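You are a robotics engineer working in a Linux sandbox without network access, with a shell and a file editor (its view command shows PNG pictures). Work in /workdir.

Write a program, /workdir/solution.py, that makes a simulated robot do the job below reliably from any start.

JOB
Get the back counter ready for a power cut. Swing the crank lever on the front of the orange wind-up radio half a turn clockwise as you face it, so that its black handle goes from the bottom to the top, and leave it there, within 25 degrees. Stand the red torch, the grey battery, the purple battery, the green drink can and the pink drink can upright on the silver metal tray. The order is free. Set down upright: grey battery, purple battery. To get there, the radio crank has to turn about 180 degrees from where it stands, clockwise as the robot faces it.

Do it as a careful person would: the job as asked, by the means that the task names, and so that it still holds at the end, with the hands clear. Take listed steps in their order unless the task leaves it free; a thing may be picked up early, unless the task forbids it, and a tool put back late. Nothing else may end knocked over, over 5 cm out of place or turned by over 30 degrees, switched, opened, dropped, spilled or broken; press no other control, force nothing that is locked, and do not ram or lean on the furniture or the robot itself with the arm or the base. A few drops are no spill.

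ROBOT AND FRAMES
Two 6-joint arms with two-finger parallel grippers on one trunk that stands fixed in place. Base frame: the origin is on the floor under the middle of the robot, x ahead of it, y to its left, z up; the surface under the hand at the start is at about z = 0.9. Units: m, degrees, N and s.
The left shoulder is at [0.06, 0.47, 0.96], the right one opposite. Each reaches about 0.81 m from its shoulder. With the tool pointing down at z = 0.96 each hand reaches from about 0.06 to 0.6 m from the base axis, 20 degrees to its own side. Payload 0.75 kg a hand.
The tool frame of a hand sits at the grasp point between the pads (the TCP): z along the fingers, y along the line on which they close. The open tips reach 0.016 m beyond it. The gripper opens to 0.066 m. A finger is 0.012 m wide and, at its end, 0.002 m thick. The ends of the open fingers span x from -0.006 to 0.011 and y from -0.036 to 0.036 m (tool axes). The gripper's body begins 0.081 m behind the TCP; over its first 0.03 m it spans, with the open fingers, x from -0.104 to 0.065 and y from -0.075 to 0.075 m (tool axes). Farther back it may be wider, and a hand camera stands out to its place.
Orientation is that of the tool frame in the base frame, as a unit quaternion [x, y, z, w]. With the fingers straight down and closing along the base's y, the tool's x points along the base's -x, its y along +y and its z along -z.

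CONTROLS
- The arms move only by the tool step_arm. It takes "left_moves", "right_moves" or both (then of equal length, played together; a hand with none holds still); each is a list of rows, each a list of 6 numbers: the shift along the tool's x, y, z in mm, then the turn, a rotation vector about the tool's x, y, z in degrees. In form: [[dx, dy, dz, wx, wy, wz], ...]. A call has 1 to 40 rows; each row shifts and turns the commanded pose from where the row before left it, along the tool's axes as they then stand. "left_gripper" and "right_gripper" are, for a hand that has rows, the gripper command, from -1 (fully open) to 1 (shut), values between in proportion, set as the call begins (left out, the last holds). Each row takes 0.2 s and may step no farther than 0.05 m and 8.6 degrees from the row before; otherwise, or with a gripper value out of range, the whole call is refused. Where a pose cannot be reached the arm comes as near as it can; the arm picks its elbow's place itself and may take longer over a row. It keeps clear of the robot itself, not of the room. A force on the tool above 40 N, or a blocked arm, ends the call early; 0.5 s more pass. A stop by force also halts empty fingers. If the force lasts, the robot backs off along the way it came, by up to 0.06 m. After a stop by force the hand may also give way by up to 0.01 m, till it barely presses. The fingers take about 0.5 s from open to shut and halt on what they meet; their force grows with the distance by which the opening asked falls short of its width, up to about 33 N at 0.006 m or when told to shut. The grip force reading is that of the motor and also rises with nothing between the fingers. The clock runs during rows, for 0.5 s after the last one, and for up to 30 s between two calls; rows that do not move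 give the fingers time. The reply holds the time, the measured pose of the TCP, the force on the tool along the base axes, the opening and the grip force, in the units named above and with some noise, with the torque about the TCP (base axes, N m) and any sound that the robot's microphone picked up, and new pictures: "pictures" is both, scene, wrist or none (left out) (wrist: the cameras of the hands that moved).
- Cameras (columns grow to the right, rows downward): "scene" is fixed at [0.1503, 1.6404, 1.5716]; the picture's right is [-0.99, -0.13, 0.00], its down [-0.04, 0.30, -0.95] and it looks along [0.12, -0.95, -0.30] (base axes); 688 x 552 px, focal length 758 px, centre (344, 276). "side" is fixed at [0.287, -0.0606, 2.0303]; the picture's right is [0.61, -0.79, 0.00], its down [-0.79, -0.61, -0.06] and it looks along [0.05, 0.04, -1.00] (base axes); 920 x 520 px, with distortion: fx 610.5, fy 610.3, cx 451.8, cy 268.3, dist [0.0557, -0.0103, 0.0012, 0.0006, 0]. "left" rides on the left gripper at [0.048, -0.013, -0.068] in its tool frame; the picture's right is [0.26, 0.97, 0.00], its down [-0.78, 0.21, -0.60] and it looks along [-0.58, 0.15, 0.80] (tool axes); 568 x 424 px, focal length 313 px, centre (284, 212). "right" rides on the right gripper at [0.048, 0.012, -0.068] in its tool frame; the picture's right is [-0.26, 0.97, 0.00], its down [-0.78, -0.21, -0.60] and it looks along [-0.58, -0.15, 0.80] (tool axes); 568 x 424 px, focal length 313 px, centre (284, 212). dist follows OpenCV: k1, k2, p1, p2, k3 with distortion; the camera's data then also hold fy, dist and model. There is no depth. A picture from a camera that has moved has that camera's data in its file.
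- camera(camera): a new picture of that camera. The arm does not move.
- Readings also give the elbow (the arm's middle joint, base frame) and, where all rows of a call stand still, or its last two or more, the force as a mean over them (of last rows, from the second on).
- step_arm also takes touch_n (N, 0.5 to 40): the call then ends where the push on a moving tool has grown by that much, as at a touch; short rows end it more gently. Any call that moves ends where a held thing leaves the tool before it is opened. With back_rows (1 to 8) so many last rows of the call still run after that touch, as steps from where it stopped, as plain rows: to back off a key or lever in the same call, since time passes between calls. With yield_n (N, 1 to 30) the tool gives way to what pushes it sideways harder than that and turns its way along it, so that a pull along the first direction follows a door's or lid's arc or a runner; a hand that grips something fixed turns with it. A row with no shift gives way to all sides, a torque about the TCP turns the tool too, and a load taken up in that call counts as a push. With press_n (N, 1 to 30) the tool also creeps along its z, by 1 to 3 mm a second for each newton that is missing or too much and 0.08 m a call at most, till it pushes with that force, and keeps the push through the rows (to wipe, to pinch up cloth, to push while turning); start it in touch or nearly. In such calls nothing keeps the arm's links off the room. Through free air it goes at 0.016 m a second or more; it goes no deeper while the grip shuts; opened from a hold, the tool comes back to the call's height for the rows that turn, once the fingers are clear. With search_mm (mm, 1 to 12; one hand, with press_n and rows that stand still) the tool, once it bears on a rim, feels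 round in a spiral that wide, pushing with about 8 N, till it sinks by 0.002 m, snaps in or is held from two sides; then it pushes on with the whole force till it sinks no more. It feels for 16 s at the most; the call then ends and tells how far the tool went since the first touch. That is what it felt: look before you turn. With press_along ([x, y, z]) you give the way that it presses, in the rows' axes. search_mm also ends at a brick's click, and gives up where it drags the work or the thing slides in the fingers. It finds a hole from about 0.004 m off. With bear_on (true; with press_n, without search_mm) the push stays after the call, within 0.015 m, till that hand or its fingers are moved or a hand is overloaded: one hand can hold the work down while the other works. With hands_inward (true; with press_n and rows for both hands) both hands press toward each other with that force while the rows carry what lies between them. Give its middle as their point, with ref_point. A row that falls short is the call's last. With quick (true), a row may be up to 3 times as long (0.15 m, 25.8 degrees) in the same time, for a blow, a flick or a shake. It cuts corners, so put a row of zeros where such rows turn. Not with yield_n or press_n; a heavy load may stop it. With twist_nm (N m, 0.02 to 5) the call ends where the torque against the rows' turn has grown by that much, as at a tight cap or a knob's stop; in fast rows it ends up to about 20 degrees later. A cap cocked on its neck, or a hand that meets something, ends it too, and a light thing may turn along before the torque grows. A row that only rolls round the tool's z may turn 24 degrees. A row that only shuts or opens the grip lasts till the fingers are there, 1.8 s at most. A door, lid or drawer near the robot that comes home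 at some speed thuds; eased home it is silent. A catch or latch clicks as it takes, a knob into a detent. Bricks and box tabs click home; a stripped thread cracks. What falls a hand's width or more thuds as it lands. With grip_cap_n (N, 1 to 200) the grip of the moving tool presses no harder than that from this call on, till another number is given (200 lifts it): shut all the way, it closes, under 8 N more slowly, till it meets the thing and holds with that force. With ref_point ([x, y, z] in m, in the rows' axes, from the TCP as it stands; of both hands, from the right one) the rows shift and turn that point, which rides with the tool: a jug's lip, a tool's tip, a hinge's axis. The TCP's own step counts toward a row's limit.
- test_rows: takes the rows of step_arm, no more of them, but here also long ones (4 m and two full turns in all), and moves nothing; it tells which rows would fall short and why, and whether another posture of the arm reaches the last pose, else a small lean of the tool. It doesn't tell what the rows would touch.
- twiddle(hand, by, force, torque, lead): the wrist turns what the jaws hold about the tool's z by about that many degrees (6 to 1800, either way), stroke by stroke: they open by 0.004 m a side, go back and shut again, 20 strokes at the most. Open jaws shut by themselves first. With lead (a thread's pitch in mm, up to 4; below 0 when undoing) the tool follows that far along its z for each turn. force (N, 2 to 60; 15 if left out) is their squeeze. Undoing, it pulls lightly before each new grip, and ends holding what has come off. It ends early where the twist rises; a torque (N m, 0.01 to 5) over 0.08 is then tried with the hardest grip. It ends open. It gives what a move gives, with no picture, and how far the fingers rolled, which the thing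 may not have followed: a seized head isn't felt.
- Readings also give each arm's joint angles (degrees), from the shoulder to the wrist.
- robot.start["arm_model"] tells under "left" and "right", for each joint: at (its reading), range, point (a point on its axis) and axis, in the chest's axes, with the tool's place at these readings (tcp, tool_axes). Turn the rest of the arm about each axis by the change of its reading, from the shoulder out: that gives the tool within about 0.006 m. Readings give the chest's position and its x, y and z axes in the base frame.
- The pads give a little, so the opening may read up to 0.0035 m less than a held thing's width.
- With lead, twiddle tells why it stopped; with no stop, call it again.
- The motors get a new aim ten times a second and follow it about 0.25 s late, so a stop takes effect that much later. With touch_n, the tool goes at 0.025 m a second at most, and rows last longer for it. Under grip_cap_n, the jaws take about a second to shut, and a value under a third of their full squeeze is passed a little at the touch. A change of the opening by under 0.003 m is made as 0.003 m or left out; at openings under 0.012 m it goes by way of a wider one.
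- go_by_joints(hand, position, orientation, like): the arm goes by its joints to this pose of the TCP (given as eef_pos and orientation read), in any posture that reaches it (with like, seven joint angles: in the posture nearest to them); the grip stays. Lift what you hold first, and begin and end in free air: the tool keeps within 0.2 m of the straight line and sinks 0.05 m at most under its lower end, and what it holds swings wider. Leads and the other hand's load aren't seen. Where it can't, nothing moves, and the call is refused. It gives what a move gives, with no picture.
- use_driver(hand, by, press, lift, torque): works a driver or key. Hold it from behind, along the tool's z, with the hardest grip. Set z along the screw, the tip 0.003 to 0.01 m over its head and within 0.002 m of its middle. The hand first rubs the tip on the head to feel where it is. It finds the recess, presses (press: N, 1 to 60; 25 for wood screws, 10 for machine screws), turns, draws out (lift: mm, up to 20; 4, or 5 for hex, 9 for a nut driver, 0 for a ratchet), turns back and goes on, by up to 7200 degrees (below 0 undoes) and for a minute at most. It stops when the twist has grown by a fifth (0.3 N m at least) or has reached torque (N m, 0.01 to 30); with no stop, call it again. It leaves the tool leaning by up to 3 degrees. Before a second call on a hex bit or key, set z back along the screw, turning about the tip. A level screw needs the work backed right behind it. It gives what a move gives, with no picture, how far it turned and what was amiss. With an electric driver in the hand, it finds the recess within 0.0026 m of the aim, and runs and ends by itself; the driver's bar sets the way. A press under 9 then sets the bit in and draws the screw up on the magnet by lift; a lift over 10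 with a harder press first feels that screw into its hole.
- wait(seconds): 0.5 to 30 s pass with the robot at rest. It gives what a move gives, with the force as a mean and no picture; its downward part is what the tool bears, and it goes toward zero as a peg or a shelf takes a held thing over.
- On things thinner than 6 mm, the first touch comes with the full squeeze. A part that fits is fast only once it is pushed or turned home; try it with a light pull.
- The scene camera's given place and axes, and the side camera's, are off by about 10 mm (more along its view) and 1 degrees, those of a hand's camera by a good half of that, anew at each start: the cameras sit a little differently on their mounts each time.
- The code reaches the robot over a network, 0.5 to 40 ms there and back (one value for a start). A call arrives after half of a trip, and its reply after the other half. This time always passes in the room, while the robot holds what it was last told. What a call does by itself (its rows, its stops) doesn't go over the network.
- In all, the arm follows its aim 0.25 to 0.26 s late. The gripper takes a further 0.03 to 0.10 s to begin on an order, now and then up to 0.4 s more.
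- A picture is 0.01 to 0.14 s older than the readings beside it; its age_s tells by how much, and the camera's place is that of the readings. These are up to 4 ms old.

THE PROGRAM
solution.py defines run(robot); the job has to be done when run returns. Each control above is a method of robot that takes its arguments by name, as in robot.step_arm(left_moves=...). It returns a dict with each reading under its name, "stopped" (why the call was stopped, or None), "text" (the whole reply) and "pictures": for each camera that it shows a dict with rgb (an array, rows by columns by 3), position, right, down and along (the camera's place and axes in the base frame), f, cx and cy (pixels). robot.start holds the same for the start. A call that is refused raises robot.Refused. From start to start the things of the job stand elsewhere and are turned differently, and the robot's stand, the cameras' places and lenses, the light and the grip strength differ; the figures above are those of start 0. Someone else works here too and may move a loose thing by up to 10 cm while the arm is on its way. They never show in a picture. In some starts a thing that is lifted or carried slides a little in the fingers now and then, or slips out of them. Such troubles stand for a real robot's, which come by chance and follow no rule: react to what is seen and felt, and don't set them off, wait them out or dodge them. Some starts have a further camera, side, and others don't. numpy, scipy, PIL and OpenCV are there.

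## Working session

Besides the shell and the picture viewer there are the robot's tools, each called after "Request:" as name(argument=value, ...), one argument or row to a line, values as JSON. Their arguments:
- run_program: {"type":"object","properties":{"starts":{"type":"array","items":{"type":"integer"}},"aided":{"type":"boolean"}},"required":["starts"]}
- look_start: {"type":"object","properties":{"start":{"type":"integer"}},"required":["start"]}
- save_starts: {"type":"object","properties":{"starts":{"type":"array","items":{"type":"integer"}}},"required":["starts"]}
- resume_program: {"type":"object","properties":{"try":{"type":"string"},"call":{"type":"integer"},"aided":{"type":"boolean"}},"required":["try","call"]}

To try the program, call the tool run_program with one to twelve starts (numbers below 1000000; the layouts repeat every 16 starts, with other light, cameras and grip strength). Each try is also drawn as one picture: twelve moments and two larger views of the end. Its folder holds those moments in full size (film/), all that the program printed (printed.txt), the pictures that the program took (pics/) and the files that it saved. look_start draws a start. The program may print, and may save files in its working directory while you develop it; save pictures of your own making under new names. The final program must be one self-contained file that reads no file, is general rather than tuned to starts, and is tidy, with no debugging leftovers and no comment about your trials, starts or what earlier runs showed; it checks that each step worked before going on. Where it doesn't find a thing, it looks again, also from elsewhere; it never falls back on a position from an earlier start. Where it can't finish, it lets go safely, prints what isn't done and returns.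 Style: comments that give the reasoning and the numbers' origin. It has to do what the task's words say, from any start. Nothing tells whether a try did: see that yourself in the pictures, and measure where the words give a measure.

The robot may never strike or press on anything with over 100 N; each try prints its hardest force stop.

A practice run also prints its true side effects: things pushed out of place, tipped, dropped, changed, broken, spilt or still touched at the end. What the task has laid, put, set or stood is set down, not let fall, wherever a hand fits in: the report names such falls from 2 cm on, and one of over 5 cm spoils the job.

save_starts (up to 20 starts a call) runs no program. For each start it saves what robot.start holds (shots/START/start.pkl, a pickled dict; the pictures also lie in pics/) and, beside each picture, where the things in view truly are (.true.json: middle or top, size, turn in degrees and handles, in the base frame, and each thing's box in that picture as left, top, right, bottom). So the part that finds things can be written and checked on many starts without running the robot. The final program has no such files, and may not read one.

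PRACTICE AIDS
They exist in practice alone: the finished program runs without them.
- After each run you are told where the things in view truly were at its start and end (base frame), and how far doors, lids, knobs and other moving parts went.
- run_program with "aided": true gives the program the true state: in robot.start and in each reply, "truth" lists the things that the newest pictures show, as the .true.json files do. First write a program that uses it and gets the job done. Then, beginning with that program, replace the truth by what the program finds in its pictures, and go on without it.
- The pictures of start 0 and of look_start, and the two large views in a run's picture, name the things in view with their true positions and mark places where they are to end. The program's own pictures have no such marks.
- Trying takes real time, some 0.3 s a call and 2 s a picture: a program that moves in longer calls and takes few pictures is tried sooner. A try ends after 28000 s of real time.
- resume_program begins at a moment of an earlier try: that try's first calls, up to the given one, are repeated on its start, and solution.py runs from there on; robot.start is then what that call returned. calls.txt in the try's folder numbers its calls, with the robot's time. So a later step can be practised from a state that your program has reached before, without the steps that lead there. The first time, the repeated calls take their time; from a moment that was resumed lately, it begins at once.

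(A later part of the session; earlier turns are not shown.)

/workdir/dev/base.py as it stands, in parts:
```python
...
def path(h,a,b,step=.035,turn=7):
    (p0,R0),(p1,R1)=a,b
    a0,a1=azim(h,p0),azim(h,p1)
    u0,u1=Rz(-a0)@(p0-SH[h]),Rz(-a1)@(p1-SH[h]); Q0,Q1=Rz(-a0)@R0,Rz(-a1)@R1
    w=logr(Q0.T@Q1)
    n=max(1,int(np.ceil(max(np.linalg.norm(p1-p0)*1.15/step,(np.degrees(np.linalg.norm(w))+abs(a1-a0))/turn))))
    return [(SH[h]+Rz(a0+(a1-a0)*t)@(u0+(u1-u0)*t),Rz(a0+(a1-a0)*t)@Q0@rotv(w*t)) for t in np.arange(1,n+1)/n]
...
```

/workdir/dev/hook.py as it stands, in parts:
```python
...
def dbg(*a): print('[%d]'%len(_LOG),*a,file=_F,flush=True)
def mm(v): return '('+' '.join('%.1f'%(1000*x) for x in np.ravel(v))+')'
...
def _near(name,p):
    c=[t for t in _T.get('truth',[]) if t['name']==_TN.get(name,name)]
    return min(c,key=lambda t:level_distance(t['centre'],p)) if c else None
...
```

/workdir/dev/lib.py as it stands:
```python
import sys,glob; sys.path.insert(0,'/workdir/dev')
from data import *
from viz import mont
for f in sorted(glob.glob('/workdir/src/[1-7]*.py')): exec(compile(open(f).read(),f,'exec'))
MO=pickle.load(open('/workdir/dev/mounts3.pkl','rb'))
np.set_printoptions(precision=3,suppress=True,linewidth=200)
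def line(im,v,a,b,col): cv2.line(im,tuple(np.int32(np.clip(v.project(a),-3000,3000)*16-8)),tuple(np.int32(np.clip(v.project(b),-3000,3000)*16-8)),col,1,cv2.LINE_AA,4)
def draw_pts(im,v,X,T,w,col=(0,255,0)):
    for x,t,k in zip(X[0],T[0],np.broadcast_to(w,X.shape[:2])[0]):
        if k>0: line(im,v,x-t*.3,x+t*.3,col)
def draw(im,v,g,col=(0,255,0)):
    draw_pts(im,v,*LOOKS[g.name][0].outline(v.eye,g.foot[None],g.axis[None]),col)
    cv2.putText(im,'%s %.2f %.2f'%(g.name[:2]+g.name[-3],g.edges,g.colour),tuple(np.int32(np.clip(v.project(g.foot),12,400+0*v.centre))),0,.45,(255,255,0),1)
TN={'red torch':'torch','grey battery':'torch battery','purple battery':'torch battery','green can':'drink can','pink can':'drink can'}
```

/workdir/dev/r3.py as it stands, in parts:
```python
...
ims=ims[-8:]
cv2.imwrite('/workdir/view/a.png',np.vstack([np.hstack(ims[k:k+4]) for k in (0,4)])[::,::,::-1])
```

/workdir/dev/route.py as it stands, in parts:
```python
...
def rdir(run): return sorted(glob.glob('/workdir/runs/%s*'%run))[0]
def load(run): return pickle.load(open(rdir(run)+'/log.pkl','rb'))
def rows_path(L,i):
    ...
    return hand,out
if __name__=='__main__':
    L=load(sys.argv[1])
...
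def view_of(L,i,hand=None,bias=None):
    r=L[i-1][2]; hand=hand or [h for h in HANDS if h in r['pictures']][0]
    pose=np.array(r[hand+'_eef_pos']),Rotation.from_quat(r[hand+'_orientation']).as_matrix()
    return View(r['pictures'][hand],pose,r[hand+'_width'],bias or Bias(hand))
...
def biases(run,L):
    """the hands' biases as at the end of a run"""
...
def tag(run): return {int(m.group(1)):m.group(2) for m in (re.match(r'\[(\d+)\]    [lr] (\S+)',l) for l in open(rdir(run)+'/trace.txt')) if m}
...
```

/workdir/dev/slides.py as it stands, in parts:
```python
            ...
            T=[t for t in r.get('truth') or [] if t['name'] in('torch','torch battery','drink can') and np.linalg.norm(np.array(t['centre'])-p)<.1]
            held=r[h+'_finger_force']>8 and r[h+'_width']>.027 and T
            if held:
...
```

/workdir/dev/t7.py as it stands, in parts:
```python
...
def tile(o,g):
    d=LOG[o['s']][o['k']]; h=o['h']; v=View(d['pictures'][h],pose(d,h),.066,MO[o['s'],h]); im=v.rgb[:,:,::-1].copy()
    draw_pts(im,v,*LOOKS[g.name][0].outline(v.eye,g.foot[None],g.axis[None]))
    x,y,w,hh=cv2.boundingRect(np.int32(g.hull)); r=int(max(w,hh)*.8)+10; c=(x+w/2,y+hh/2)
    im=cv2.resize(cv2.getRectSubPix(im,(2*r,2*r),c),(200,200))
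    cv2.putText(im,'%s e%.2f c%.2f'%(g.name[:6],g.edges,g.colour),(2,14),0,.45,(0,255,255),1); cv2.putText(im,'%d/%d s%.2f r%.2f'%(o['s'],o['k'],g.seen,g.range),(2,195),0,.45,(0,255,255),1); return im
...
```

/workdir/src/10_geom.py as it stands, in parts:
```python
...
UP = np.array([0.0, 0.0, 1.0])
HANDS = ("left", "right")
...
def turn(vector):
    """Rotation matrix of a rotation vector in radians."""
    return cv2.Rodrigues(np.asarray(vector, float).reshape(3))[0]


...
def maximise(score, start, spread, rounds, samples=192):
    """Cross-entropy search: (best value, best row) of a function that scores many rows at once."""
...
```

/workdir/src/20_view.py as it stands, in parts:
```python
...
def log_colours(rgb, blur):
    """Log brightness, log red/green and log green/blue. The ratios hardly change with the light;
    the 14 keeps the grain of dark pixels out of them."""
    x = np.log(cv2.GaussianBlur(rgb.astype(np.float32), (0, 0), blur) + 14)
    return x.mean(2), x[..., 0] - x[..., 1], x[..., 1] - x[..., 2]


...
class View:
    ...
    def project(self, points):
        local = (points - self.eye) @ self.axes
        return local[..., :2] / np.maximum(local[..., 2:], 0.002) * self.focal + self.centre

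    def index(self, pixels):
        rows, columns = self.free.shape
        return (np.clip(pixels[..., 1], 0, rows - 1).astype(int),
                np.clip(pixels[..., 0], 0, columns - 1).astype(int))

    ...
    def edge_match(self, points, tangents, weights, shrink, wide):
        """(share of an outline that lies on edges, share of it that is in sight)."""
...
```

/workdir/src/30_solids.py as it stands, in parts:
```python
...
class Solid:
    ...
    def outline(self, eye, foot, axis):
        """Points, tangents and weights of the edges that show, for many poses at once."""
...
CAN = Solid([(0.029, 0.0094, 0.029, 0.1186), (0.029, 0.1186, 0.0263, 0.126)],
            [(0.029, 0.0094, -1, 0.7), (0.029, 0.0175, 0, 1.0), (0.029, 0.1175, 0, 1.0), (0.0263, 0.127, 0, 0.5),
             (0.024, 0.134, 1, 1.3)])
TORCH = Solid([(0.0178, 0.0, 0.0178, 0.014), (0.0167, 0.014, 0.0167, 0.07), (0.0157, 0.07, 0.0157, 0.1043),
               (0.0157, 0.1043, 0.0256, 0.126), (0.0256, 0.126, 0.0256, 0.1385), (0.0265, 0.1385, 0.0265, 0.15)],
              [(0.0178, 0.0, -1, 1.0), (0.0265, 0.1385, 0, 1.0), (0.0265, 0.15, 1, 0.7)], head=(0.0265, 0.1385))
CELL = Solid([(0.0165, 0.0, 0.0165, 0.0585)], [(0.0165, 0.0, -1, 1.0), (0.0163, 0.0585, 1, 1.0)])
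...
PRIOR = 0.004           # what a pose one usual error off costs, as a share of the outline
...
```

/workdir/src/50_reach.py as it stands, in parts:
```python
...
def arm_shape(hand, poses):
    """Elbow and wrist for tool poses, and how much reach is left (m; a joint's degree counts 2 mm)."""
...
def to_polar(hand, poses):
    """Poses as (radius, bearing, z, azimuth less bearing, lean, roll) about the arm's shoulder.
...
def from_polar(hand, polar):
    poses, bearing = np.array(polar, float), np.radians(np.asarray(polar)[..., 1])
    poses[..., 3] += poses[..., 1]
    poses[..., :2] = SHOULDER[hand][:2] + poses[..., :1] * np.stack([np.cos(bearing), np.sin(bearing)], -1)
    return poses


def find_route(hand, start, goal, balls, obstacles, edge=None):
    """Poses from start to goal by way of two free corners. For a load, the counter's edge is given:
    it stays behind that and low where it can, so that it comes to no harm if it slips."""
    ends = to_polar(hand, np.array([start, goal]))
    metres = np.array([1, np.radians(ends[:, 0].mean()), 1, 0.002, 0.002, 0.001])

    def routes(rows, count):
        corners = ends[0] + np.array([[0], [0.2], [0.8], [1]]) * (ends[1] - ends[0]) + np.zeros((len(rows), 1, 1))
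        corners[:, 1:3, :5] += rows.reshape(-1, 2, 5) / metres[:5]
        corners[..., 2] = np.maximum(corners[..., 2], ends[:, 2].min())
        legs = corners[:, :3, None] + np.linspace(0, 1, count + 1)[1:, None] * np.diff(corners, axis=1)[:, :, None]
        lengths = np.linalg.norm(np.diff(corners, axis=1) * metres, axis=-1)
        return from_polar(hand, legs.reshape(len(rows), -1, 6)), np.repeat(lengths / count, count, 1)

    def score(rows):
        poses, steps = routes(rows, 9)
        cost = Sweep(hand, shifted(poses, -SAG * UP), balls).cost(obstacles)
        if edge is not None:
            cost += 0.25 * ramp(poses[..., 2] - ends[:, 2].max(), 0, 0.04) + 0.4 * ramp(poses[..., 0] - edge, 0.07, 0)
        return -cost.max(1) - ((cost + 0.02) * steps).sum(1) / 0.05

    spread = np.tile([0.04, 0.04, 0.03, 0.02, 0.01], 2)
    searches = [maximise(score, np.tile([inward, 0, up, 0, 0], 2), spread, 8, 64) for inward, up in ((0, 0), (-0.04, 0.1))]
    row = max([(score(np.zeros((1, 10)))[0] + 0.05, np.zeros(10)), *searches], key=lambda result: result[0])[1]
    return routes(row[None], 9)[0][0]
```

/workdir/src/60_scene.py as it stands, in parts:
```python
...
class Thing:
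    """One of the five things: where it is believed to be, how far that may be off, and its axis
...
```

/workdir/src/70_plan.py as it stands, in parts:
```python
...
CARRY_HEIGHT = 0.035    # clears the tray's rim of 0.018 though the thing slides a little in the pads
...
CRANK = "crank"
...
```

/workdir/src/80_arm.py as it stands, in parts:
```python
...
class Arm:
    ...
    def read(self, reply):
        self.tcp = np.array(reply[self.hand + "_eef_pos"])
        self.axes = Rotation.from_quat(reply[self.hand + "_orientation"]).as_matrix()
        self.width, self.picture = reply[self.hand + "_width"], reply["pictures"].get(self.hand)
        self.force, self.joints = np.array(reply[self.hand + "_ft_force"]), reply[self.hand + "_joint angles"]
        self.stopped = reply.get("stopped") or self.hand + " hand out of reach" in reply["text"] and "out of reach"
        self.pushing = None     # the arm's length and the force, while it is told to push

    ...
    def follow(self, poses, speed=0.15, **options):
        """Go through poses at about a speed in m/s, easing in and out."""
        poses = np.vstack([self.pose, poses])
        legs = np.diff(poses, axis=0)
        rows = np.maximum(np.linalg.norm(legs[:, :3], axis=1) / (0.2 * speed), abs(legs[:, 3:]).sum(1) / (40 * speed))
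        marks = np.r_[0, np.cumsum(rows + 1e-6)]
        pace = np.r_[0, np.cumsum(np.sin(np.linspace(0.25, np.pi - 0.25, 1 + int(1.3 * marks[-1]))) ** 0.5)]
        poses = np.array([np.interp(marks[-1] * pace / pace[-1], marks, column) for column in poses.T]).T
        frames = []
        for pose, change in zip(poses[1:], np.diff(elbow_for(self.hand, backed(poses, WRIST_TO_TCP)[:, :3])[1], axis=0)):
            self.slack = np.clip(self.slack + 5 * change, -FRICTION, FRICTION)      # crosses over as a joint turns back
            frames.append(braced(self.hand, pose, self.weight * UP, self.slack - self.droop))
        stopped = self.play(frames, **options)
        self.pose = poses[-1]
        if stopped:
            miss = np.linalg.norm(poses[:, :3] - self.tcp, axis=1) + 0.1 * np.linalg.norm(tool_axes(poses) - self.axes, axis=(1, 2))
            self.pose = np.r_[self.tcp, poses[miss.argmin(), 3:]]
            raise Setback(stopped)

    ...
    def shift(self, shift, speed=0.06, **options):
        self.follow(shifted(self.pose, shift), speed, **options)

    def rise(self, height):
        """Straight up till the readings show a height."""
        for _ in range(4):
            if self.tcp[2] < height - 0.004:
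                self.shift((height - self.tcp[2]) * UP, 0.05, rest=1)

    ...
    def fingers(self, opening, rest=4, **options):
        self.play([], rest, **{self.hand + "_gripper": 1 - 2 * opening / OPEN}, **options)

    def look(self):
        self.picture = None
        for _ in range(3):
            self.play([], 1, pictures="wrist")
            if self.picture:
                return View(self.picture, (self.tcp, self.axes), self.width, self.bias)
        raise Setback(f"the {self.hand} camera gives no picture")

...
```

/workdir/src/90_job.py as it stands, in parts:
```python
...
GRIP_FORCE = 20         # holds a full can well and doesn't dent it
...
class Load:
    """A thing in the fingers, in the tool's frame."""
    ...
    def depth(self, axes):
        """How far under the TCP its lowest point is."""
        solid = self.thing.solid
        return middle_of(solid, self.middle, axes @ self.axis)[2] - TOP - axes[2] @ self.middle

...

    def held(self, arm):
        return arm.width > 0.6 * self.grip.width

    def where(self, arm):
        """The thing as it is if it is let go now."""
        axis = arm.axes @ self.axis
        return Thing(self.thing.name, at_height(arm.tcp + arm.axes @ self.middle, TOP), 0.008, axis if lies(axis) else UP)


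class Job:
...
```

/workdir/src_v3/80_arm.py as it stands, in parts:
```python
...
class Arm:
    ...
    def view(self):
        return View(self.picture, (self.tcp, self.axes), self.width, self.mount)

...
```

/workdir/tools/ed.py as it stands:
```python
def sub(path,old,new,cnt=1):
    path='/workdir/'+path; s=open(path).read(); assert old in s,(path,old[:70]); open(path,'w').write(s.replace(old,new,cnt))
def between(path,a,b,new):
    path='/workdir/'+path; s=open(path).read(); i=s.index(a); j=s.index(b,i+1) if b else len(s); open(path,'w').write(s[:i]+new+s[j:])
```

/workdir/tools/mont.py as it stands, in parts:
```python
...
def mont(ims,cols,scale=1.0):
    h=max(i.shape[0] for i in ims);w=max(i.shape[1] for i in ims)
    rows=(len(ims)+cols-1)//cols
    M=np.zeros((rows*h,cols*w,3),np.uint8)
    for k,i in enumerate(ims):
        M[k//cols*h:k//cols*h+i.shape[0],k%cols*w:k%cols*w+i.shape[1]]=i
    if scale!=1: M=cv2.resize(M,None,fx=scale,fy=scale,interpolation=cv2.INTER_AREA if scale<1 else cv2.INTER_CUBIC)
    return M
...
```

```bash
cd /workdir/dev && export OMP_NUM_THREADS=1 OPENBLAS_NUM_THREADS=1 && cat > t1.py <<'E'
from route import *
import os
ims=[]
for d in sorted(glob.glob('/workdir/runs/0[0-2]*')):
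    if not os.path.exists(d+'/log.pkl'): continue
    try: L=pickle.load(open(d+'/log.pkl','rb'))
    except Exception as e: continue
    for i,e in enumerate(L):
        r=e[-1] if isinstance(e,tuple) else e
        if not isinstance(r,dict): continue
        for h in HANDS:
            if h in r.get('pictures',{}) and r[h+'_finger_force']>8 and r[h+'_width']>.028:
                im=r['pictures'][h]['rgb'].copy(); cv2.putText(im,'%s %d'%(os.path.basename(d),i+1),(5,20),0,.7,(255,255,0),2); ims.append(im)
print(len(ims))
if ims: cv2.imwrite('/workdir/view/a.png',mont(ims[:16],4,.75)[...,::-1])
E
python t1.py; cd ..; grep -h contact runs/02[12]*/trace.txt runs/024_start48/trace.txt | cut -d' ' -f3 | tr '\n' ' '; show(){ awk -v a=$2 -v b=$3 '{n=substr($1,2)+0} n>=a&&n<=b' runs/$1/trace.txt | cut -c1-190; }; echo; show 024_start47 116 137;  show 024_start47 233 240; show 024_start47 376 394
```

```text
0
(10.4) (19.1) (9.1) (3.7) (3.1) (0.8) (-2.1) (11.4) (10.9) (5.1) (2.8) (1.9) (5.5) (3.6) (-2.7) (7.4) (5.2) (5.0) (3.0) (9.1) (1.5) (5.3) (3.4) (3.8) (2.0) (6.9) (17.2) (4.4) (5.5) (16.4) (10.7) (3.6) (3.2) (6.4) 
[116]    l pick/fingers t301 (537 180 930.3) lag (-1.8 -8.5 10.9) r1.9 F -8,2,7 w57.0 g19
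[116] picked roll 46.8 floor (901.6) droop 0.30
[117]    l rise/shift t302 (542 188 958.2) lag (1.5 0.5 -2.2) r0.1 F -30,9,-7 w57.0 g19 off (2.0 -0.5 0.8)
[118]    l rise/shift t303 (542 188 964.7) lag (1.8 0.4 -2.8) r0.1 F -29,8,-6 w57.0 g20 off (2.2 -0.6 0.2)
[119] STOPPED in row 20 (left hand): the force on the tool passed its limit at 40 N (the readings are from after the
[120]    l bring/carry t309 (513 178 954.7) lag (0.3 0.8 -7.1) r0.7 F 0,0,2 w57.0 g20
[120] SETBACK stopped in row 20 (left hand): the force on the tool passed its limit at 40 N (the readings are from after the stop); the commanded pose is now the measured one
[121]    l rise/shift t310 (512 177 945.5) lag (-1.0 0.4 -23.8) r2.6 F 2,-2,-4 w57.0 g20 off (-0.5 -0.6 -21.1)
[122]    l rise/shift t311 (515 180 978.5) lag (1.6 3.0 -11.8) r1.4 F -29,12,-10 w57.0 g20 off (1.9 2.1 -9.3)
[123] STOPPED in row 8 (left hand): the force on the tool passed its limit at 40 N (the readings are from after the 
[124]    l bring/carry t314 (508 179 953.5) lag (-0.1 0.6 -6.7) r0.8 F 3,-1,3 w57.0 g20
[124] SETBACK stopped in row 8 (left hand): the force on the tool passed its limit at 40 N (the readings are from after the stop); the commanded pose is now the measured one
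[125]    l rise/shift t315 (507 178 934.8) lag (-1.7 -0.4 -34.6) r3.8 F 32,-15,-2 w57.0 g20 off (-1.1 -1.4 -32.0)
[126]    l rise/shift t317 (510 181 989.8) lag (1.1 2.4 -11.5) r1.2 F -27,12,-10 w57.0 g20 off (1.3 1.6 -9.1)
[127] STOPPED in row 5 (left hand): the force on the tool passed its limit at 40 N (the readings are from after the 
[128]    l bring/carry t319 (510 182 960.2) lag (0.0 0.2 -9.0) r1.1 F -20,10,-5 w57.0 g20
[128] SETBACK stopped in row 5 (left hand): the force on the tool passed its limit at 40 N (the readings are from after the stop); the commanded pose is now the measured one
[129]    l rise/shift t320 (510 182 934.5) lag (-0.5 1.4 -35.0) r3.9 F 35,-14,-2 w57.0 g19 off (0.2 0.3 -32.3)
[130]    l rise/shift t322 (511 184 988.7) lag (1.2 3.1 -13.0) r1.5 F -28,12,-11 w57.0 g20 off (1.6 2.2 -10.5)
[131]    l bring/carry t326 (536 178 956.2) lag (-0.7 1.2 -12.3) r1.3 F -12,4,-2 w57.0 g19 off (-0.3 0.1 -9.2)
[131] carried at (25.9)
[132]    l set_down/shift t327 (534 177 946.7) lag (-0.7 -0.0 -26.2) r2.7 F 24,-8,-1 w57.0 g20 off (-1.6 -0.7 -10.9)
[133]    l set_down/shift t328 (534 177 940.0) lag (-1.4 -0.0 -28.9) r3.0 F 29,-10,-2 w57.0 g20 off (-2.2 -0.7 -13.6)
[134]    l set_down/shift t329 (534 177 937.2) lag (-1.6 -0.4 -27.7) r2.8 F 34,-12,1 w57.0 g20 off (-2.3 -1.1 -12.4)
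[135]    l set_down/shift t330 (533 176 934.4) lag (-2.0 -1.4 -26.5) r2.7 F 33,-12,2 w57.0 g20 off (-2.6 -2.2 -11.2)
[136]    l set_down/shift t331 (533 175 934.5) lag (-2.8 -1.9 -22.4) r2.5 F 32,-11,4 w57.0 g20 off (-3.3 -2.7 -7.1)
[136] contact (4.3)
[137]    l let_go/fingers t332 (533 176 931.9) lag (-2.8 -1.6 -25.0) r2.7 F 33,-12,3 w65.8 g0
[233]    r pick/fingers t555 (475 -17 931.1) lag (-1.8 0.3 -15.4) r1.4 F 22,16,8 w56.8 g19
[233] picked roll 160.4 floor (902.2) droop 1.39
[234]    r rise/shift t557 (476 -17 958.5) lag (-1.8 -1.3 -34.0) r2.9 F -12,-10,-11 w56.8 g19 off (-1.2 0.0 -10.6)
[235]    r rise/shift t558 (477 -17 969.6) lag (-1.2 -1.7 -23.3) r2.3 F -21,-18,-12 w56.8 g19 off (-0.5 -0.3 -7.1)
[236] STOPPED in row 4 (right hand): the force on the tool passed its limit at 40 N (the readings are from after the
[237]    r bring/carry t560 (480 -24 960.2) lag (-0.5 -0.5 -8.8) r1.0 F 4,3,2 w56.8 g19
[237] SETBACK stopped in row 4 (right hand): the force on the tool passed its limit at 40 N (the readings are from after the stop); the commanded pose is now the measured one
[238]    r rise/shift t561 (480 -24 950.0) lag (-0.8 -1.8 -32.4) r3.3 F 24,20,1 w56.8 g19 off (0.1 -0.2 -16.3)
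[239]    r rise/shift t563 (479 -24 965.9) lag (-1.0 -0.9 -32.8) r3.3 F -13,-11,-12 w56.8 g19 off (-0.5 0.4 -16.7)
[240] STOPPED in row 3 (right hand): the force on the tool passed its limit at 40 N (the readings are from after the
[376]    l pick/fingers t886 (489 289 923.7) lag (-0.5 3.9 -3.1) r0.3 F 4,0,6 w56.3 g19
[376] picked roll 16.8 floor (894.9) droop 1.14
[377]    l rise/shift t888 (490 289 950.7) lag (-1.4 5.6 -31.1) r3.3 F 1,0,-12 w56.3 g19 off (-0.9 4.8 -9.6)
[378]    l rise/shift t889 (491 290 958.4) lag (-0.4 5.7 -31.4) r3.3 F 2,-1,-12 w56.3 g19 off (-0.3 5.0 -9.9)
[382]    l bring/carry t917 (492 -6 1009.1) lag (-5.3 5.5 -14.9) r1.7 F -18,12,-3 w56.3 g19 off (-4.8 5.0 -0.8)
[382] carried at (34.2)
[383]    l set_down/shift t918 (492 -6 995.2) lag (-4.5 4.2 -9.3) r1.1 F 1,-1,4 w56.3 g19 off (-4.8 4.3 1.4)
[384]    l set_down/shift t919 (492 -7 992.6) lag (-3.8 3.5 -7.8) r0.8 F 3,-2,4 w56.3 g19 off (-4.1 3.6 2.8)
[385]    l set_down/shift t920 (492 -7 992.3) lag (-3.7 3.3 -4.1) r0.6 F 4,-2,5 w56.3 g19 off (-4.0 3.3 6.5)
[386]    l set_down/shift t921 (493 -8 991.8) lag (-3.5 2.9 -0.6) r0.4 F 2,-1,7 w56.3 g19 off (-3.7 2.9 10.0)
[387]    l set_down/shift t922 (493 -8 991.5) lag (-3.3 2.6 3.1) r0.5 F 4,-3,8 w56.3 g18 off (-3.5 2.6 13.7)
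[388]    l set_down/shift t923 (493 -8 991.3) lag (-3.0 2.7 6.9) r0.9 F 2,-2,9 w56.3 g19 off (-3.2 2.6 17.5)
[388] contact (16.4)
[389]    l let_go/fingers t924 (493 -8 983.1) lag (-3.4 3.2 -1.3) r0.5 F 2,-1,5 w66.0 g0
[390]    l rise/shift t927 (495 -7 1049.4) lag (0.7 2.0 -36.6) r3.0 F 1,-2,-8 w66.0 g0 off (-1.9 3.9 -12.6)
[391]    l rise/shift t929 (494 -7 1071.4) lag (1.1 1.6 -36.5) r2.9 F 0,-1,-8 w66.0 g0 off (-2.2 4.1 -12.5)
[392]    l move_thing/let_go t931 (469 94 1077.6) lag (1.9 1.6 -22.8) r2.0 F 16,-11,0 w66.0 g0 off (-2.7 4.2 -6.7)
[393]    l let_go/look t932 (469 94 1077.6) lag (1.9 1.6 -22.8) r2.0 F 17,-12,0 w66.0 g0
[393] SETBACK the green can doesn't show where it was put
[394]    l withdraw/fingers t935 (469 94 1077.6) lag (1.9 1.6 -22.8) r2.0 F 16,-11,0 w66.0 g0
```

```bash
cd /workdir && PYTHONPATH=tools python - <<'E'
from ed import *
sub('src/50_reach.py','''def find_route(''','''def within_reach(hand, poses):
    """The poses, each nudged as little as will do to be one that the arm reaches."""
    polar, nudges = to_polar(hand, poses), np.r_[np.eye(6), -np.eye(6)] * [0.002, 0, 0, 0.5, 0.5, 1]
    for _ in range(80):
        short = arm_shape(hand, from_polar(hand, polar))[2] < 0
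        if not short.any():
            break
        polar[short] += nudges[arm_shape(hand, from_polar(hand, polar[short, None] + nudges))[2].argmax(1)]
    return from_polar(hand, polar)


def find_route(''')
sub('src/80_arm.py','''        poses = np.array([np.interp(marks[-1] * pace / pace[-1], marks, column) for column in poses.T]).T
''','''        poses = np.array([np.interp(marks[-1] * pace / pace[-1], marks, column) for column in poses.T]).T
        poses = within_reach(self.hand, poses)
''')
sub('src/90_job.py','''    def held(self, arm):''','''    def sight(self, view):
        """Take in how far it has slid along its axis, which the camera right above it shows well."""
        solid, axes = self.thing.solid, turn(view.tilt) @ view.tool
        frame = np.array([self.axis, np.cross([0, 1, 0], self.axis), [0, 1, 0]])

        def score(rows, shrink, wide):
            feet = view.tcp + (self.middle - self.axis * solid.height / 2 + rows @ frame) @ axes.T
            edges, seen = view.edge_match(*solid.outline(view.eye, feet, np.tile(axes @ self.axis, (len(rows), 1))), shrink, wide)
            return edges / np.maximum(seen, 0.15) - PRIOR * ((rows / [0.01, 0.004, 0.002]) ** 2).sum(1)

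        rough = (maximise(lambda rows: score(rows, 2, True), [slide, 0, 0], [0.005, 0.003, 0.001], 5, 96)[1] for slide in (0, -0.015, -0.03))
        value, row = max((maximise(lambda rows: score(rows, 1, False), row, [0.002, 0.001, 0.001], 6, 96) for row in rough), key=lambda result: result[0])
        return value, row

    def held(self, arm):''')
E
cat > exp/hand.py <<'E'

_real=_run
def _run(robot):
    rng=np.random.default_rng(int(abs(robot.start['left_eef_pos'][0]*1e4)))
    ops=Job.open_steps; pk=Job.pick; ca=Job.carry
    Job.open_steps=lambda s:[n for n in ops(s) if n!=CRANK]
    def pick(s,arm,thing,aim,grasp):
        load=pk(s,arm,thing,aim,grasp); s.cur=load
        def note(): 
            v=arm.look(); q,row=load.sight(v); t=_near(thing.name,arm.tcp)
            dbg('INHAND',thing.name,'%.2f'%q,mm(row),'true',mm(t['centre'][2]-arm.tcp[2]-(arm.axes@load.middle)[2]),'|',*load.middle,*load.axis)
        s.note=note; note()
        for dz in {CAN:(.012,.012,-.024),TORCH:(.007,.006,-.013),CELL:(.008,.008,-.016)}[thing.solid]:
            arm.fingers(load.grip.opening); arm.shift(dz*UP); arm.fingers(0,7,grip_cap_n=GRIP_FORCE); note()
        arm.fingers(load.grip.opening); return pk(s,arm,thing,aim,grasp)
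    def carry(s,arm,load,put):
        arm.rise(load.floor + load.depth(arm.axes) + CARRY_HEIGHT); s.note(); ca(s,arm,load,put); s.note()
    Job.pick=pick; Job.carry=carry
    _real(robot)
E
tools/exp.sh hand
```

```text
built
```

Request:
run_program(
  starts=[49,50],
  aided=true,
)

```text
start 49: the program ran to its end; ended at 503 s after 254 calls; force stops 0; side effects: none; picture: runs/025_start49/film.png
truly, at the start (base frame, m): radio crank middle [0.707, -0.16, 0.961], turned to 0.0 degrees (shut 0.0, open 360.0); torch battery middle [0.499, -0.315, 0.93], turned 85.0 degrees; baking tray middle [0.462, -0.105, 0.909], turned 3.0 degrees; torch middle [0.362, -0.361, 0.975], turned 51.0 degrees; torch battery middle [0.56, -0.293, 0.93], turned -6.0 degrees; drink can middle [0.393, 0.206, 0.967], turned -157.0 degrees; drink can middle [0.559, 0.103, 0.967], turned -95.0 degrees; pod key middle [0.616, 0.407, 0.904], turned -90.0 degrees; pod key middle [0.616, 0.35, 0.904], turned -84.0 degrees; pod key middle [0.616, 0.293, 0.904], turned -78.0 degrees; pod key middle [0.615, 0.237, 0.904], turned -72.0 degrees; petty cash box lid middle [0.723, 0.62, 0.976], turned to -0.0 degrees (shut 0.0, open 105.0); petty cash box middle [0.725, 0.62, 0.926], turned -90.0 degrees; wind-up radio power switch middle [0.72, -0.05, 1.035], turned to 0.0 degrees (shut 0.0, open 90.0)
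truly, at the end (base frame, m): radio crank middle [0.707, -0.16, 0.961], turned to 0.0 degrees (shut 0.0, open 360.0); torch battery middle [0.379, -0.169, 0.934], turned 138.0 degrees; baking tray middle [0.462, -0.105, 0.909], turned 3.0 degrees; torch middle [0.455, -0.089, 0.979], turned 76.0 degrees; torch battery middle [0.565, -0.142, 0.934], turned 14.0 degrees; drink can middle [0.357, -0.066, 0.971], turned -177.0 degrees; drink can middle [0.539, -0.012, 0.971], turned -88.0 degrees
truly, parts that move: radio crank turns from 0 (shut) to 360 (open) degrees: 0 at the start, 0 to 0 on the way, 0 at the end; petty cash box lid turns from 0 (shut) to 105 (open) degrees: -0 at the start, -0 to -0 on the way, -0 at the end; wind-up radio power switch turns from 0 (shut) to 90 (open) degrees: 0 at the start, 0 to 0 on the way, 0 at the end; pod key cabinet door turns from 0 (shut) to 105 (open) degrees: 0 at the start, 0 to 0 on the way, 0 at the end
Setback (purple battery): the purple battery doesn't show where it was
Done: the crank is at the top and all five things stand on the tray.
calls 255 time 503.5 cpu 68

start 50: the program ran to its end; ended at 519 s after 250 calls; force stops 0; side effects: none; picture: runs/025_start50/film.png
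truly, at the start (base frame, m): radio crank middle [0.708, -0.16, 0.961], turned to 0.0 degrees (shut 0.0, open 360.0); torch battery middle [0.519, -0.614, 0.93], turned -22.0 degrees; baking tray middle [0.408, -0.135, 0.909], turned -87.0 degrees; torch middle [0.41, -0.465, 0.975], turned -179.0 degrees; torch battery middle [0.596, -0.366, 0.93], turned -98.0 degrees; drink can middle [0.389, 0.263, 0.967], turned 38.0 degrees; drink can middle [0.363, 0.148, 0.967], turned 133.0 degrees; pod key middle [0.586, 0.3, 0.904], turned -90.0 degrees; pod key middle [0.586, 0.243, 0.904], turned -84.0 degrees; petty cash box lid middle [0.723, 0.62, 0.976], turned to -0.0 degrees (shut 0.0, open 105.0); pod key middle [0.585, 0.187, 0.904], turned -78.0 degrees; petty cash box middle [0.725, 0.62, 0.926], turned -90.0 degrees; silver coin middle [0.585, 0.8, 0.901], turned 90.0 degrees; pod key middle [0.585, 0.13, 0.904], turned -72.0 degrees
truly, at the end (base frame, m): radio crank middle [0.708, -0.16, 0.961], turned to 0.0 degrees (shut 0.0, open 360.0); torch battery middle [0.379, -0.26, 0.934], turned 119.0 degrees; baking tray middle [0.408, -0.135, 0.909], turned -87.0 degrees; torch middle [0.439, -0.106, 0.979], turned -134.0 degrees; torch battery middle [0.477, -0.228, 0.934], turned -78.0 degrees; drink can middle [0.439, -0.004, 0.971], turned 3.0 degrees; drink can middle [0.339, -0.07, 0.971], turned 73.0 degrees
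truly, parts that move: radio crank turns from 0 (shut) to 360 (open) degrees: 0 at the start, 0 to 0 on the way, 0 at the end; petty cash box lid turns from 0 (shut) to 105 (open) degrees: -0 at the start, -0 to -0 on the way, -0 at the end; wind-up radio power switch turns from 0 (shut) to 90 (open) degrees: 0 at the start, 0 to 0 on the way, 0 at the end
Done: the crank is at the top and all five things stand on the tray.
calls 251 time 518.8 cpu 66
```

```bash
cd /workdir && grep -h INHAND runs/025*/trace.txt | cut -d'|' -f1 | paste - - | column -t -s$'\t'; cd dev;  export OMP_NUM_THREADS=1 OPENBLAS_NUM_THREADS=1; cat > h1.py <<'E'
from route import *
for f in sorted(glob.glob('/workdir/src/[89]*.py')): exec(compile(open(f).read(),f,'exec'))
def cases(runs):
    for run in runs:
        L=load(run); B=biases(run,L)
        for l in open(rdir(run)+'/trace.txt'):
            m=re.match(r'\[(\d+)\] INHAND (\w+ \w+) .*true \((.*)\) \| (.*)',l)
            if m:
                i=int(m.group(1)); h=[h for h in HANDS if h in L[i-1][2]['pictures']][0]; x=np.array(m.group(4).split(),float)
                ld=Load.__new__(Load); ld.thing=Thing(m.group(2),np.zeros(3),0); ld.middle,ld.axis=x[:3],x[3:]
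                yield run,i,view_of(L,i,h,B[h]),ld,float(m.group(3))
if __name__=='__main__':
    ims=[]
    for run,i,v,ld,true in cases(['025_start49']):
        q,row=ld.sight(v); axes=turn(v.tilt)@v.tool; frame=np.array([ld.axis,np.cross([0,1,0],ld.axis),[0,1,0]]); s=ld.thing.solid
        foot=v.tcp+(ld.middle-ld.axis*s.height/2+row@frame)@axes.T; im=v.rgb.copy()
        draw_pts(im,v,*s.outline(v.eye,foot[None],(axes@ld.axis)[None])); cv2.putText(im,'%d %.2f %.0f/%.0f'%(i,q,1000*row[0],true),(5,25),0,.9,(255,255,0),2); ims.append(im)
    cv2.imwrite('/workdir/view/a.png',mont(ims,6,.55)[...,::-1])
E
python h1.py
```

```text
bash: column: command not found
```

View /workdir/view/a.png

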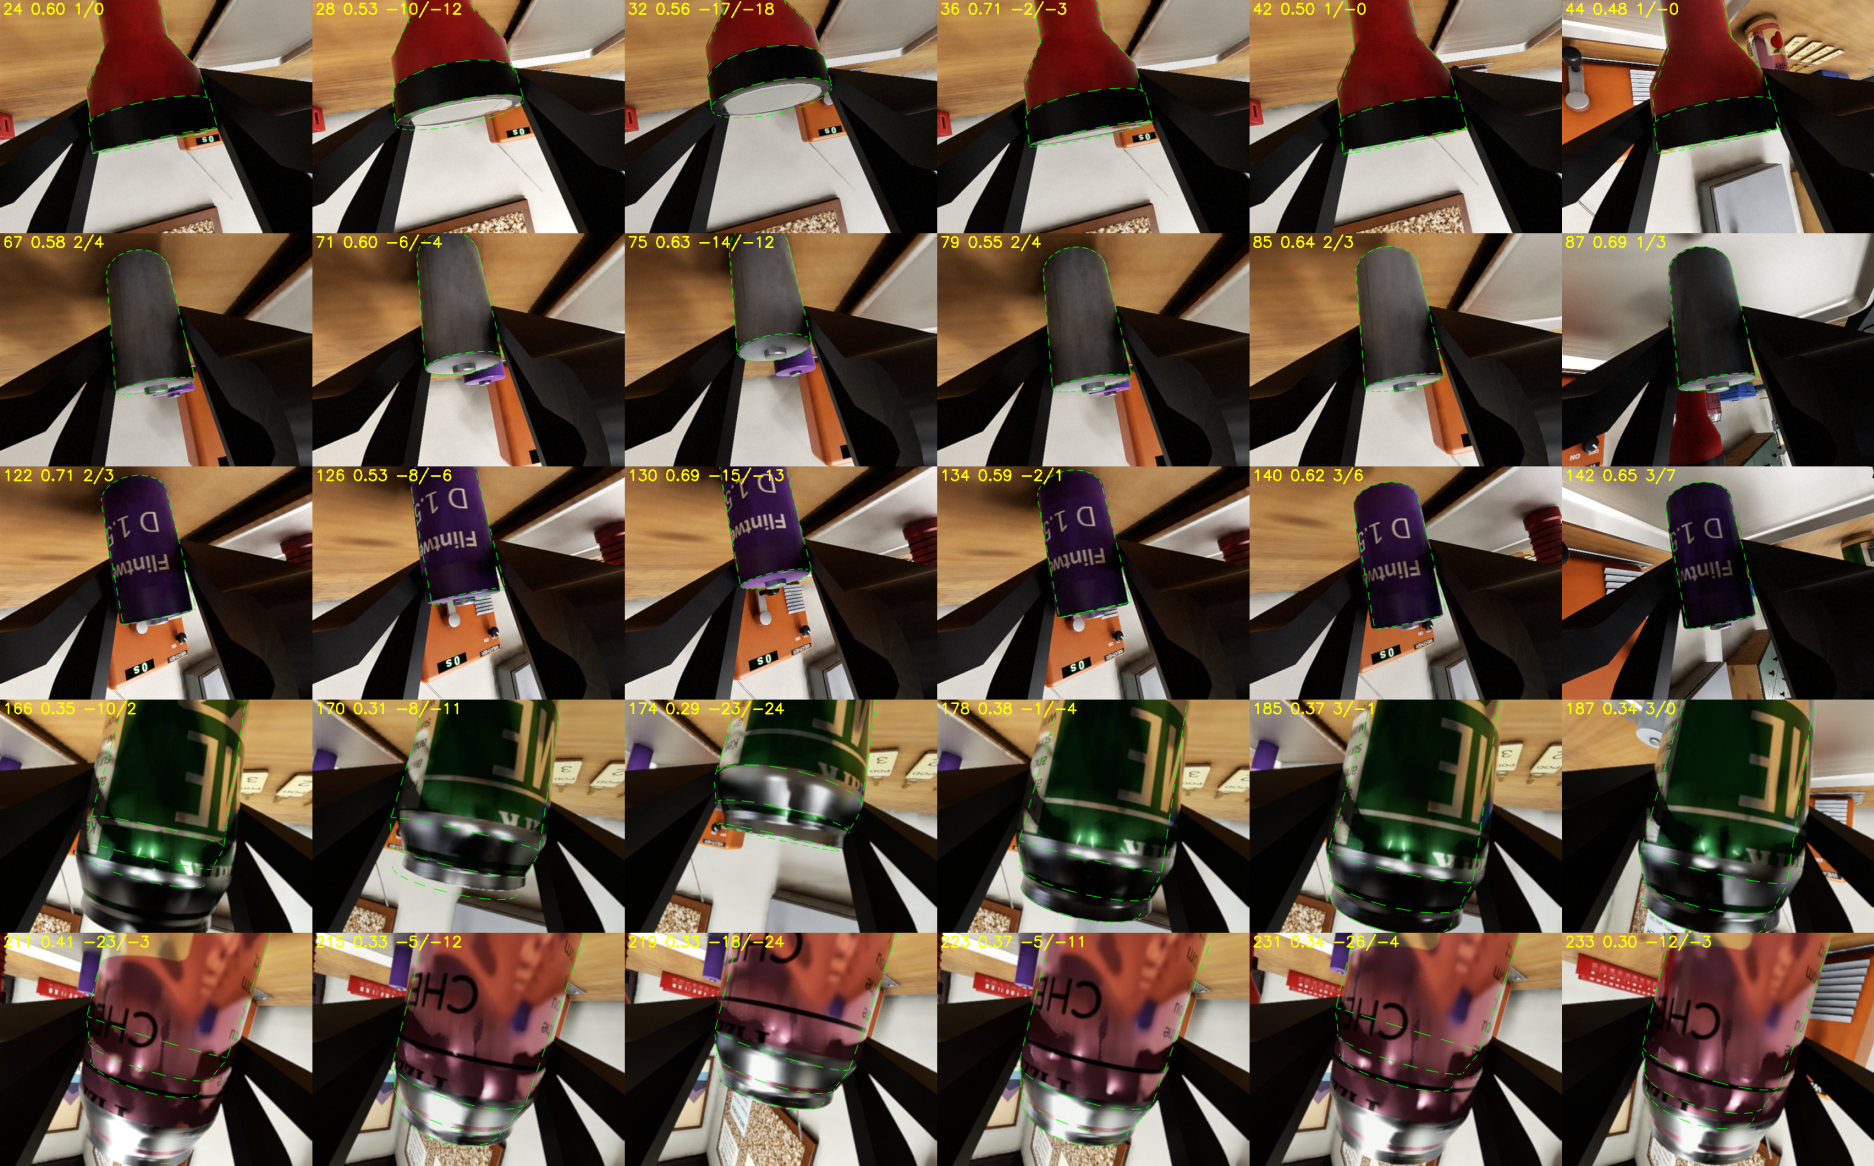

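```bash
cd /workdir && PYTHONPATH=tools python - <<'E'
from ed import *
between('src/90_job.py','    def sight(self, view):','    def held(','''    def skin(self, view):
        """The side that faces the camera, unrolled at a millimetre a row from 0.04 under its foot:
        how sharply the brightness changes along it, and NaN where it is out of sight."""
        solid, axes = self.thing.solid, turn(view.tilt) @ view.tool
        foot = view.tcp + axes @ (self.middle - self.axis * solid.height / 2)
        frame = solid.frame(view.eye, foot, axes @ self.axis)[0]
        z, around = np.mgrid[-0.04:solid.height + 0.005:0.001, -0.7:0.7:0.05]
        pixels = view.index(view.project(foot + np.dstack([np.cos(around), np.sin(around), z / solid.radius]) @ frame * solid.radius))
        slope = np.diff(cv2.GaussianBlur(log_colours(view.rgb, 1.5)[0][pixels], (0, 0), 1), axis=0)
        return np.where(view.free[pixels][1:], np.sqrt(abs(slope)), np.nan)

    def held(''')
E
cd dev; export OMP_NUM_THREADS=1 OPENBLAS_NUM_THREADS=1; cat > h2.py <<'E'
from h1 import *
def match(a,b):
    out=[]
    for s in range(40):
        x,y=a[40:],b[40-s:len(b)-s]; k=np.isfinite(x+y)
        out.append(np.corrcoef(x[k],y[k])[0,1] if k.sum()>300 else 0)
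    return np.array(out)
C=list(cases(['025_start49','025_start50'])); ims=[]
for g in range(0,len(C),6):
    G=C[g:g+6]; ld=G[0][3]; S=[ld.skin(c[2]) for c in G]; txt=[]
    for a,b in ((0,1),(0,2),(0,3),(0,4),(4,5),(0,5),(5,2)):
        m=match(S[a],S[b]); s=m.argmax(); o=m.copy(); o[max(0,s-4):s+5]=0
        txt.append('%2d/%3.0f %.2f %.2f'%(s,G[a][4]-G[b][4],m[s],o.max()))
    print(ld.thing.name[:7],' | '.join(txt))
    ims+=[cv2.resize(np.uint8(np.nan_to_num(np.dstack([x]*3)*500,nan=128).clip(0,255)),None,fx=2,fy=2) for x in S]
cv2.imwrite('/workdir/view/a.png',mont(ims,30))
E
python h2.py
```

```text
Traceback (most recent call last):
  File "/workdir/dev/h2.py", line 1, in <module>
    from h1 import *
  File "/workdir/dev/h1.py", line 2, in <module>
    for f in sorted(glob.glob('/workdir/src/[89]*.py')): exec(compile(open(f).read(),f,'exec'))
                                                              ~~~~~~~^^^^^^^^^^^^^^^^^^^^^^^^^
  File "/workdir/src/90_job.py", line 52
    def held(    def held(self, arm):
                 ^^^
SyntaxError: invalid syntax
```

```bash
cd /workdir && sed -i 's/    def held(    def held(/    def held(/' src/90_job.py && cd dev && export OMP_NUM_THREADS=1 OPENBLAS_NUM_THREADS=1 && python h2.py
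```

```text
red tor 12/ 12 0.92 0.64 | 17/ 18 0.90 0.72 |  3/  3 0.96 0.53 |  0/  0 0.93 0.46 |  0/  0 0.90 0.46 |  0/  1 0.84 0.45 | 18/ 18 0.87 0.73
grey ba  8/  8 0.69 0.42 | 15/ 16 0.74 0.43 |  1/  0 0.90 0.19 |  1/  1 0.82 0.29 |  0/ -0 0.74 0.00 |  1/  1 0.77 0.09 | 13/ 15 0.67 0.29
purple  10/  9 0.75 0.46 | 17/ 16 0.81 0.45 |  3/  2 0.89 0.38 | 37/ -2 0.43 0.29 |  0/ -2 0.87 0.35 | 37/ -4 0.34 0.23 | 19/ 20 0.73 0.37
green c 13/ 13 0.54 0.40 | 28/ 26 0.40 0.22 |  6/  6 0.54 0.30 |  2/  2 0.66 0.37 |  1/ -1 0.64 0.33 |  6/  2 0.50 0.43 | 24/ 24 0.43 0.23
pink ca  8/  9 0.42 0.29 | 10/ 21 0.28 0.24 |  7/  8 0.46 0.28 |  1/  1 0.61 0.22 |  0/ -1 0.78 0.16 |  1/  0 0.57 0.20 | 20/ 21 0.34 0.26
red tor 11/ 11 0.84 0.47 | 17/ 17 0.82 0.51 |  3/  3 0.84 0.39 |  3/  2 0.86 0.35 |  0/  2 0.94 0.48 |  3/  3 0.83 0.41 | 14/ 14 0.86 0.78
pink ca 18/ 16 0.34 0.33 | 32/ 28 0.35 0.22 |  3/  3 0.73 0.35 |  0/  0 0.79 0.35 |  1/ -3 0.58 0.37 |  1/ -3 0.50 0.33 | 23/ 30 0.20 0.19
purple  10/  9 0.77 0.20 | 18/ 16 0.76 0.11 |  6/  5 0.82 0.16 |  6/  5 0.73 0.12 |  0/  0 0.84 0.45 |  6/  5 0.65 0.22 | 12/ 11 0.79 0.43
grey ba  7/  7 0.62 0.48 | 15/ 16 0.48 0.38 |  3/  3 0.61 0.41 |  3/  3 0.55 0.48 |  0/ -3 0.79 0.11 |  3/ -0 0.57 0.34 | 11/ 17 0.57 0.47
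green c 19/ 18 0.50 0.35 | 32/ 31 0.28 0.26 |  5/  6 0.62 0.45 |  0/  0 0.84 0.44 |  0/  0 0.72 0.37 |  0/  0 0.64 0.36 | 31/ 30 0.39 0.21
```

```bash
cd /workdir/dev && export OMP_NUM_THREADS=1 OPENBLAS_NUM_THREADS=1 && cat > t1.py <<'E'
from route import *
import os
rows=[]
for d in sorted(glob.glob('/workdir/runs/02[1-5]*')):
    run=os.path.basename(d); L=load(run); T=tag(run)
    for i,(n,k,r) in enumerate(L):
        for h in HANDS:
            if h+'_moves' in k and 'wind' not in T.get(i+1,'') and 'handle' not in T.get(i+1,''):
                q=r[h+'_joint angles']; F=np.linalg.norm(r[h+'_ft_force']); rows.append((q[3],F))
                if r['stopped'] and 'limit' in r['stopped']: print(run,i+1,h,'elbow before %.0f after %.0f'%(L[i-1][2][h+'_joint angles'][3],q[3]),'sh %.0f'%q[1])
rows=np.array(rows)
for a in range(10,70,4):
    k=(rows[:,0]>=a)&(rows[:,0]<a+4)
    if k.any(): print(a,k.sum(),np.percentile(rows[k,1],[50,90,100]).round(),'short %.1f'%(1000*(.6059-.002-np.sqrt(.3059**2+.09+2*.3059*.3*np.cos(np.radians(a+2))))))
E
python t1.py
```

```text
024_start47 119 left elbow before 24 after 32 sh 52
024_start47 123 left elbow before 26 after 30 sh 52
024_start47 127 left elbow before 24 after 30 sh 52
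024_start47 236 right elbow before 40 after 41 sh 46
024_start47 240 right elbow before 39 after 40 sh 46
024_start47 245 right elbow before 38 after 40 sh 46
024_start47 249 right elbow before 38 after 40 sh 46
024_start47 283 right elbow before 32 after 33 sh 51
024_start47 285 right elbow before 34 after 40 sh 51
024_start47 287 right elbow before 40 after 48 sh 50
024_start47 292 right elbow before 44 after 45 sh 50
024_start48 54 right elbow before 61 after 41 sh 41
10 4 [ 7.  9. 10.] short 1.3
14 26 [10. 17. 17.] short 3.9
18 3 [13. 14. 15.] short 7.2
22 5 [31. 32. 33.] short 11.2
26 6 [31. 33. 33.] short 16.0
30 13 [31. 36. 38.] short 21.5
34 15 [17. 35. 36.] short 27.7
38 18 [23. 37. 40.] short 34.5
42 12 [18. 34. 35.] short 42.1
46 156 [27. 30. 34.] short 50.4
50 59 [25. 30. 34.] short 59.3
54 44 [23. 28. 33.] short 68.9
58 124 [22. 26. 32.] short 79.2
62 73 [10. 24. 32.] short 90.1
66 251 [15. 22. 26.] short 101.6
```

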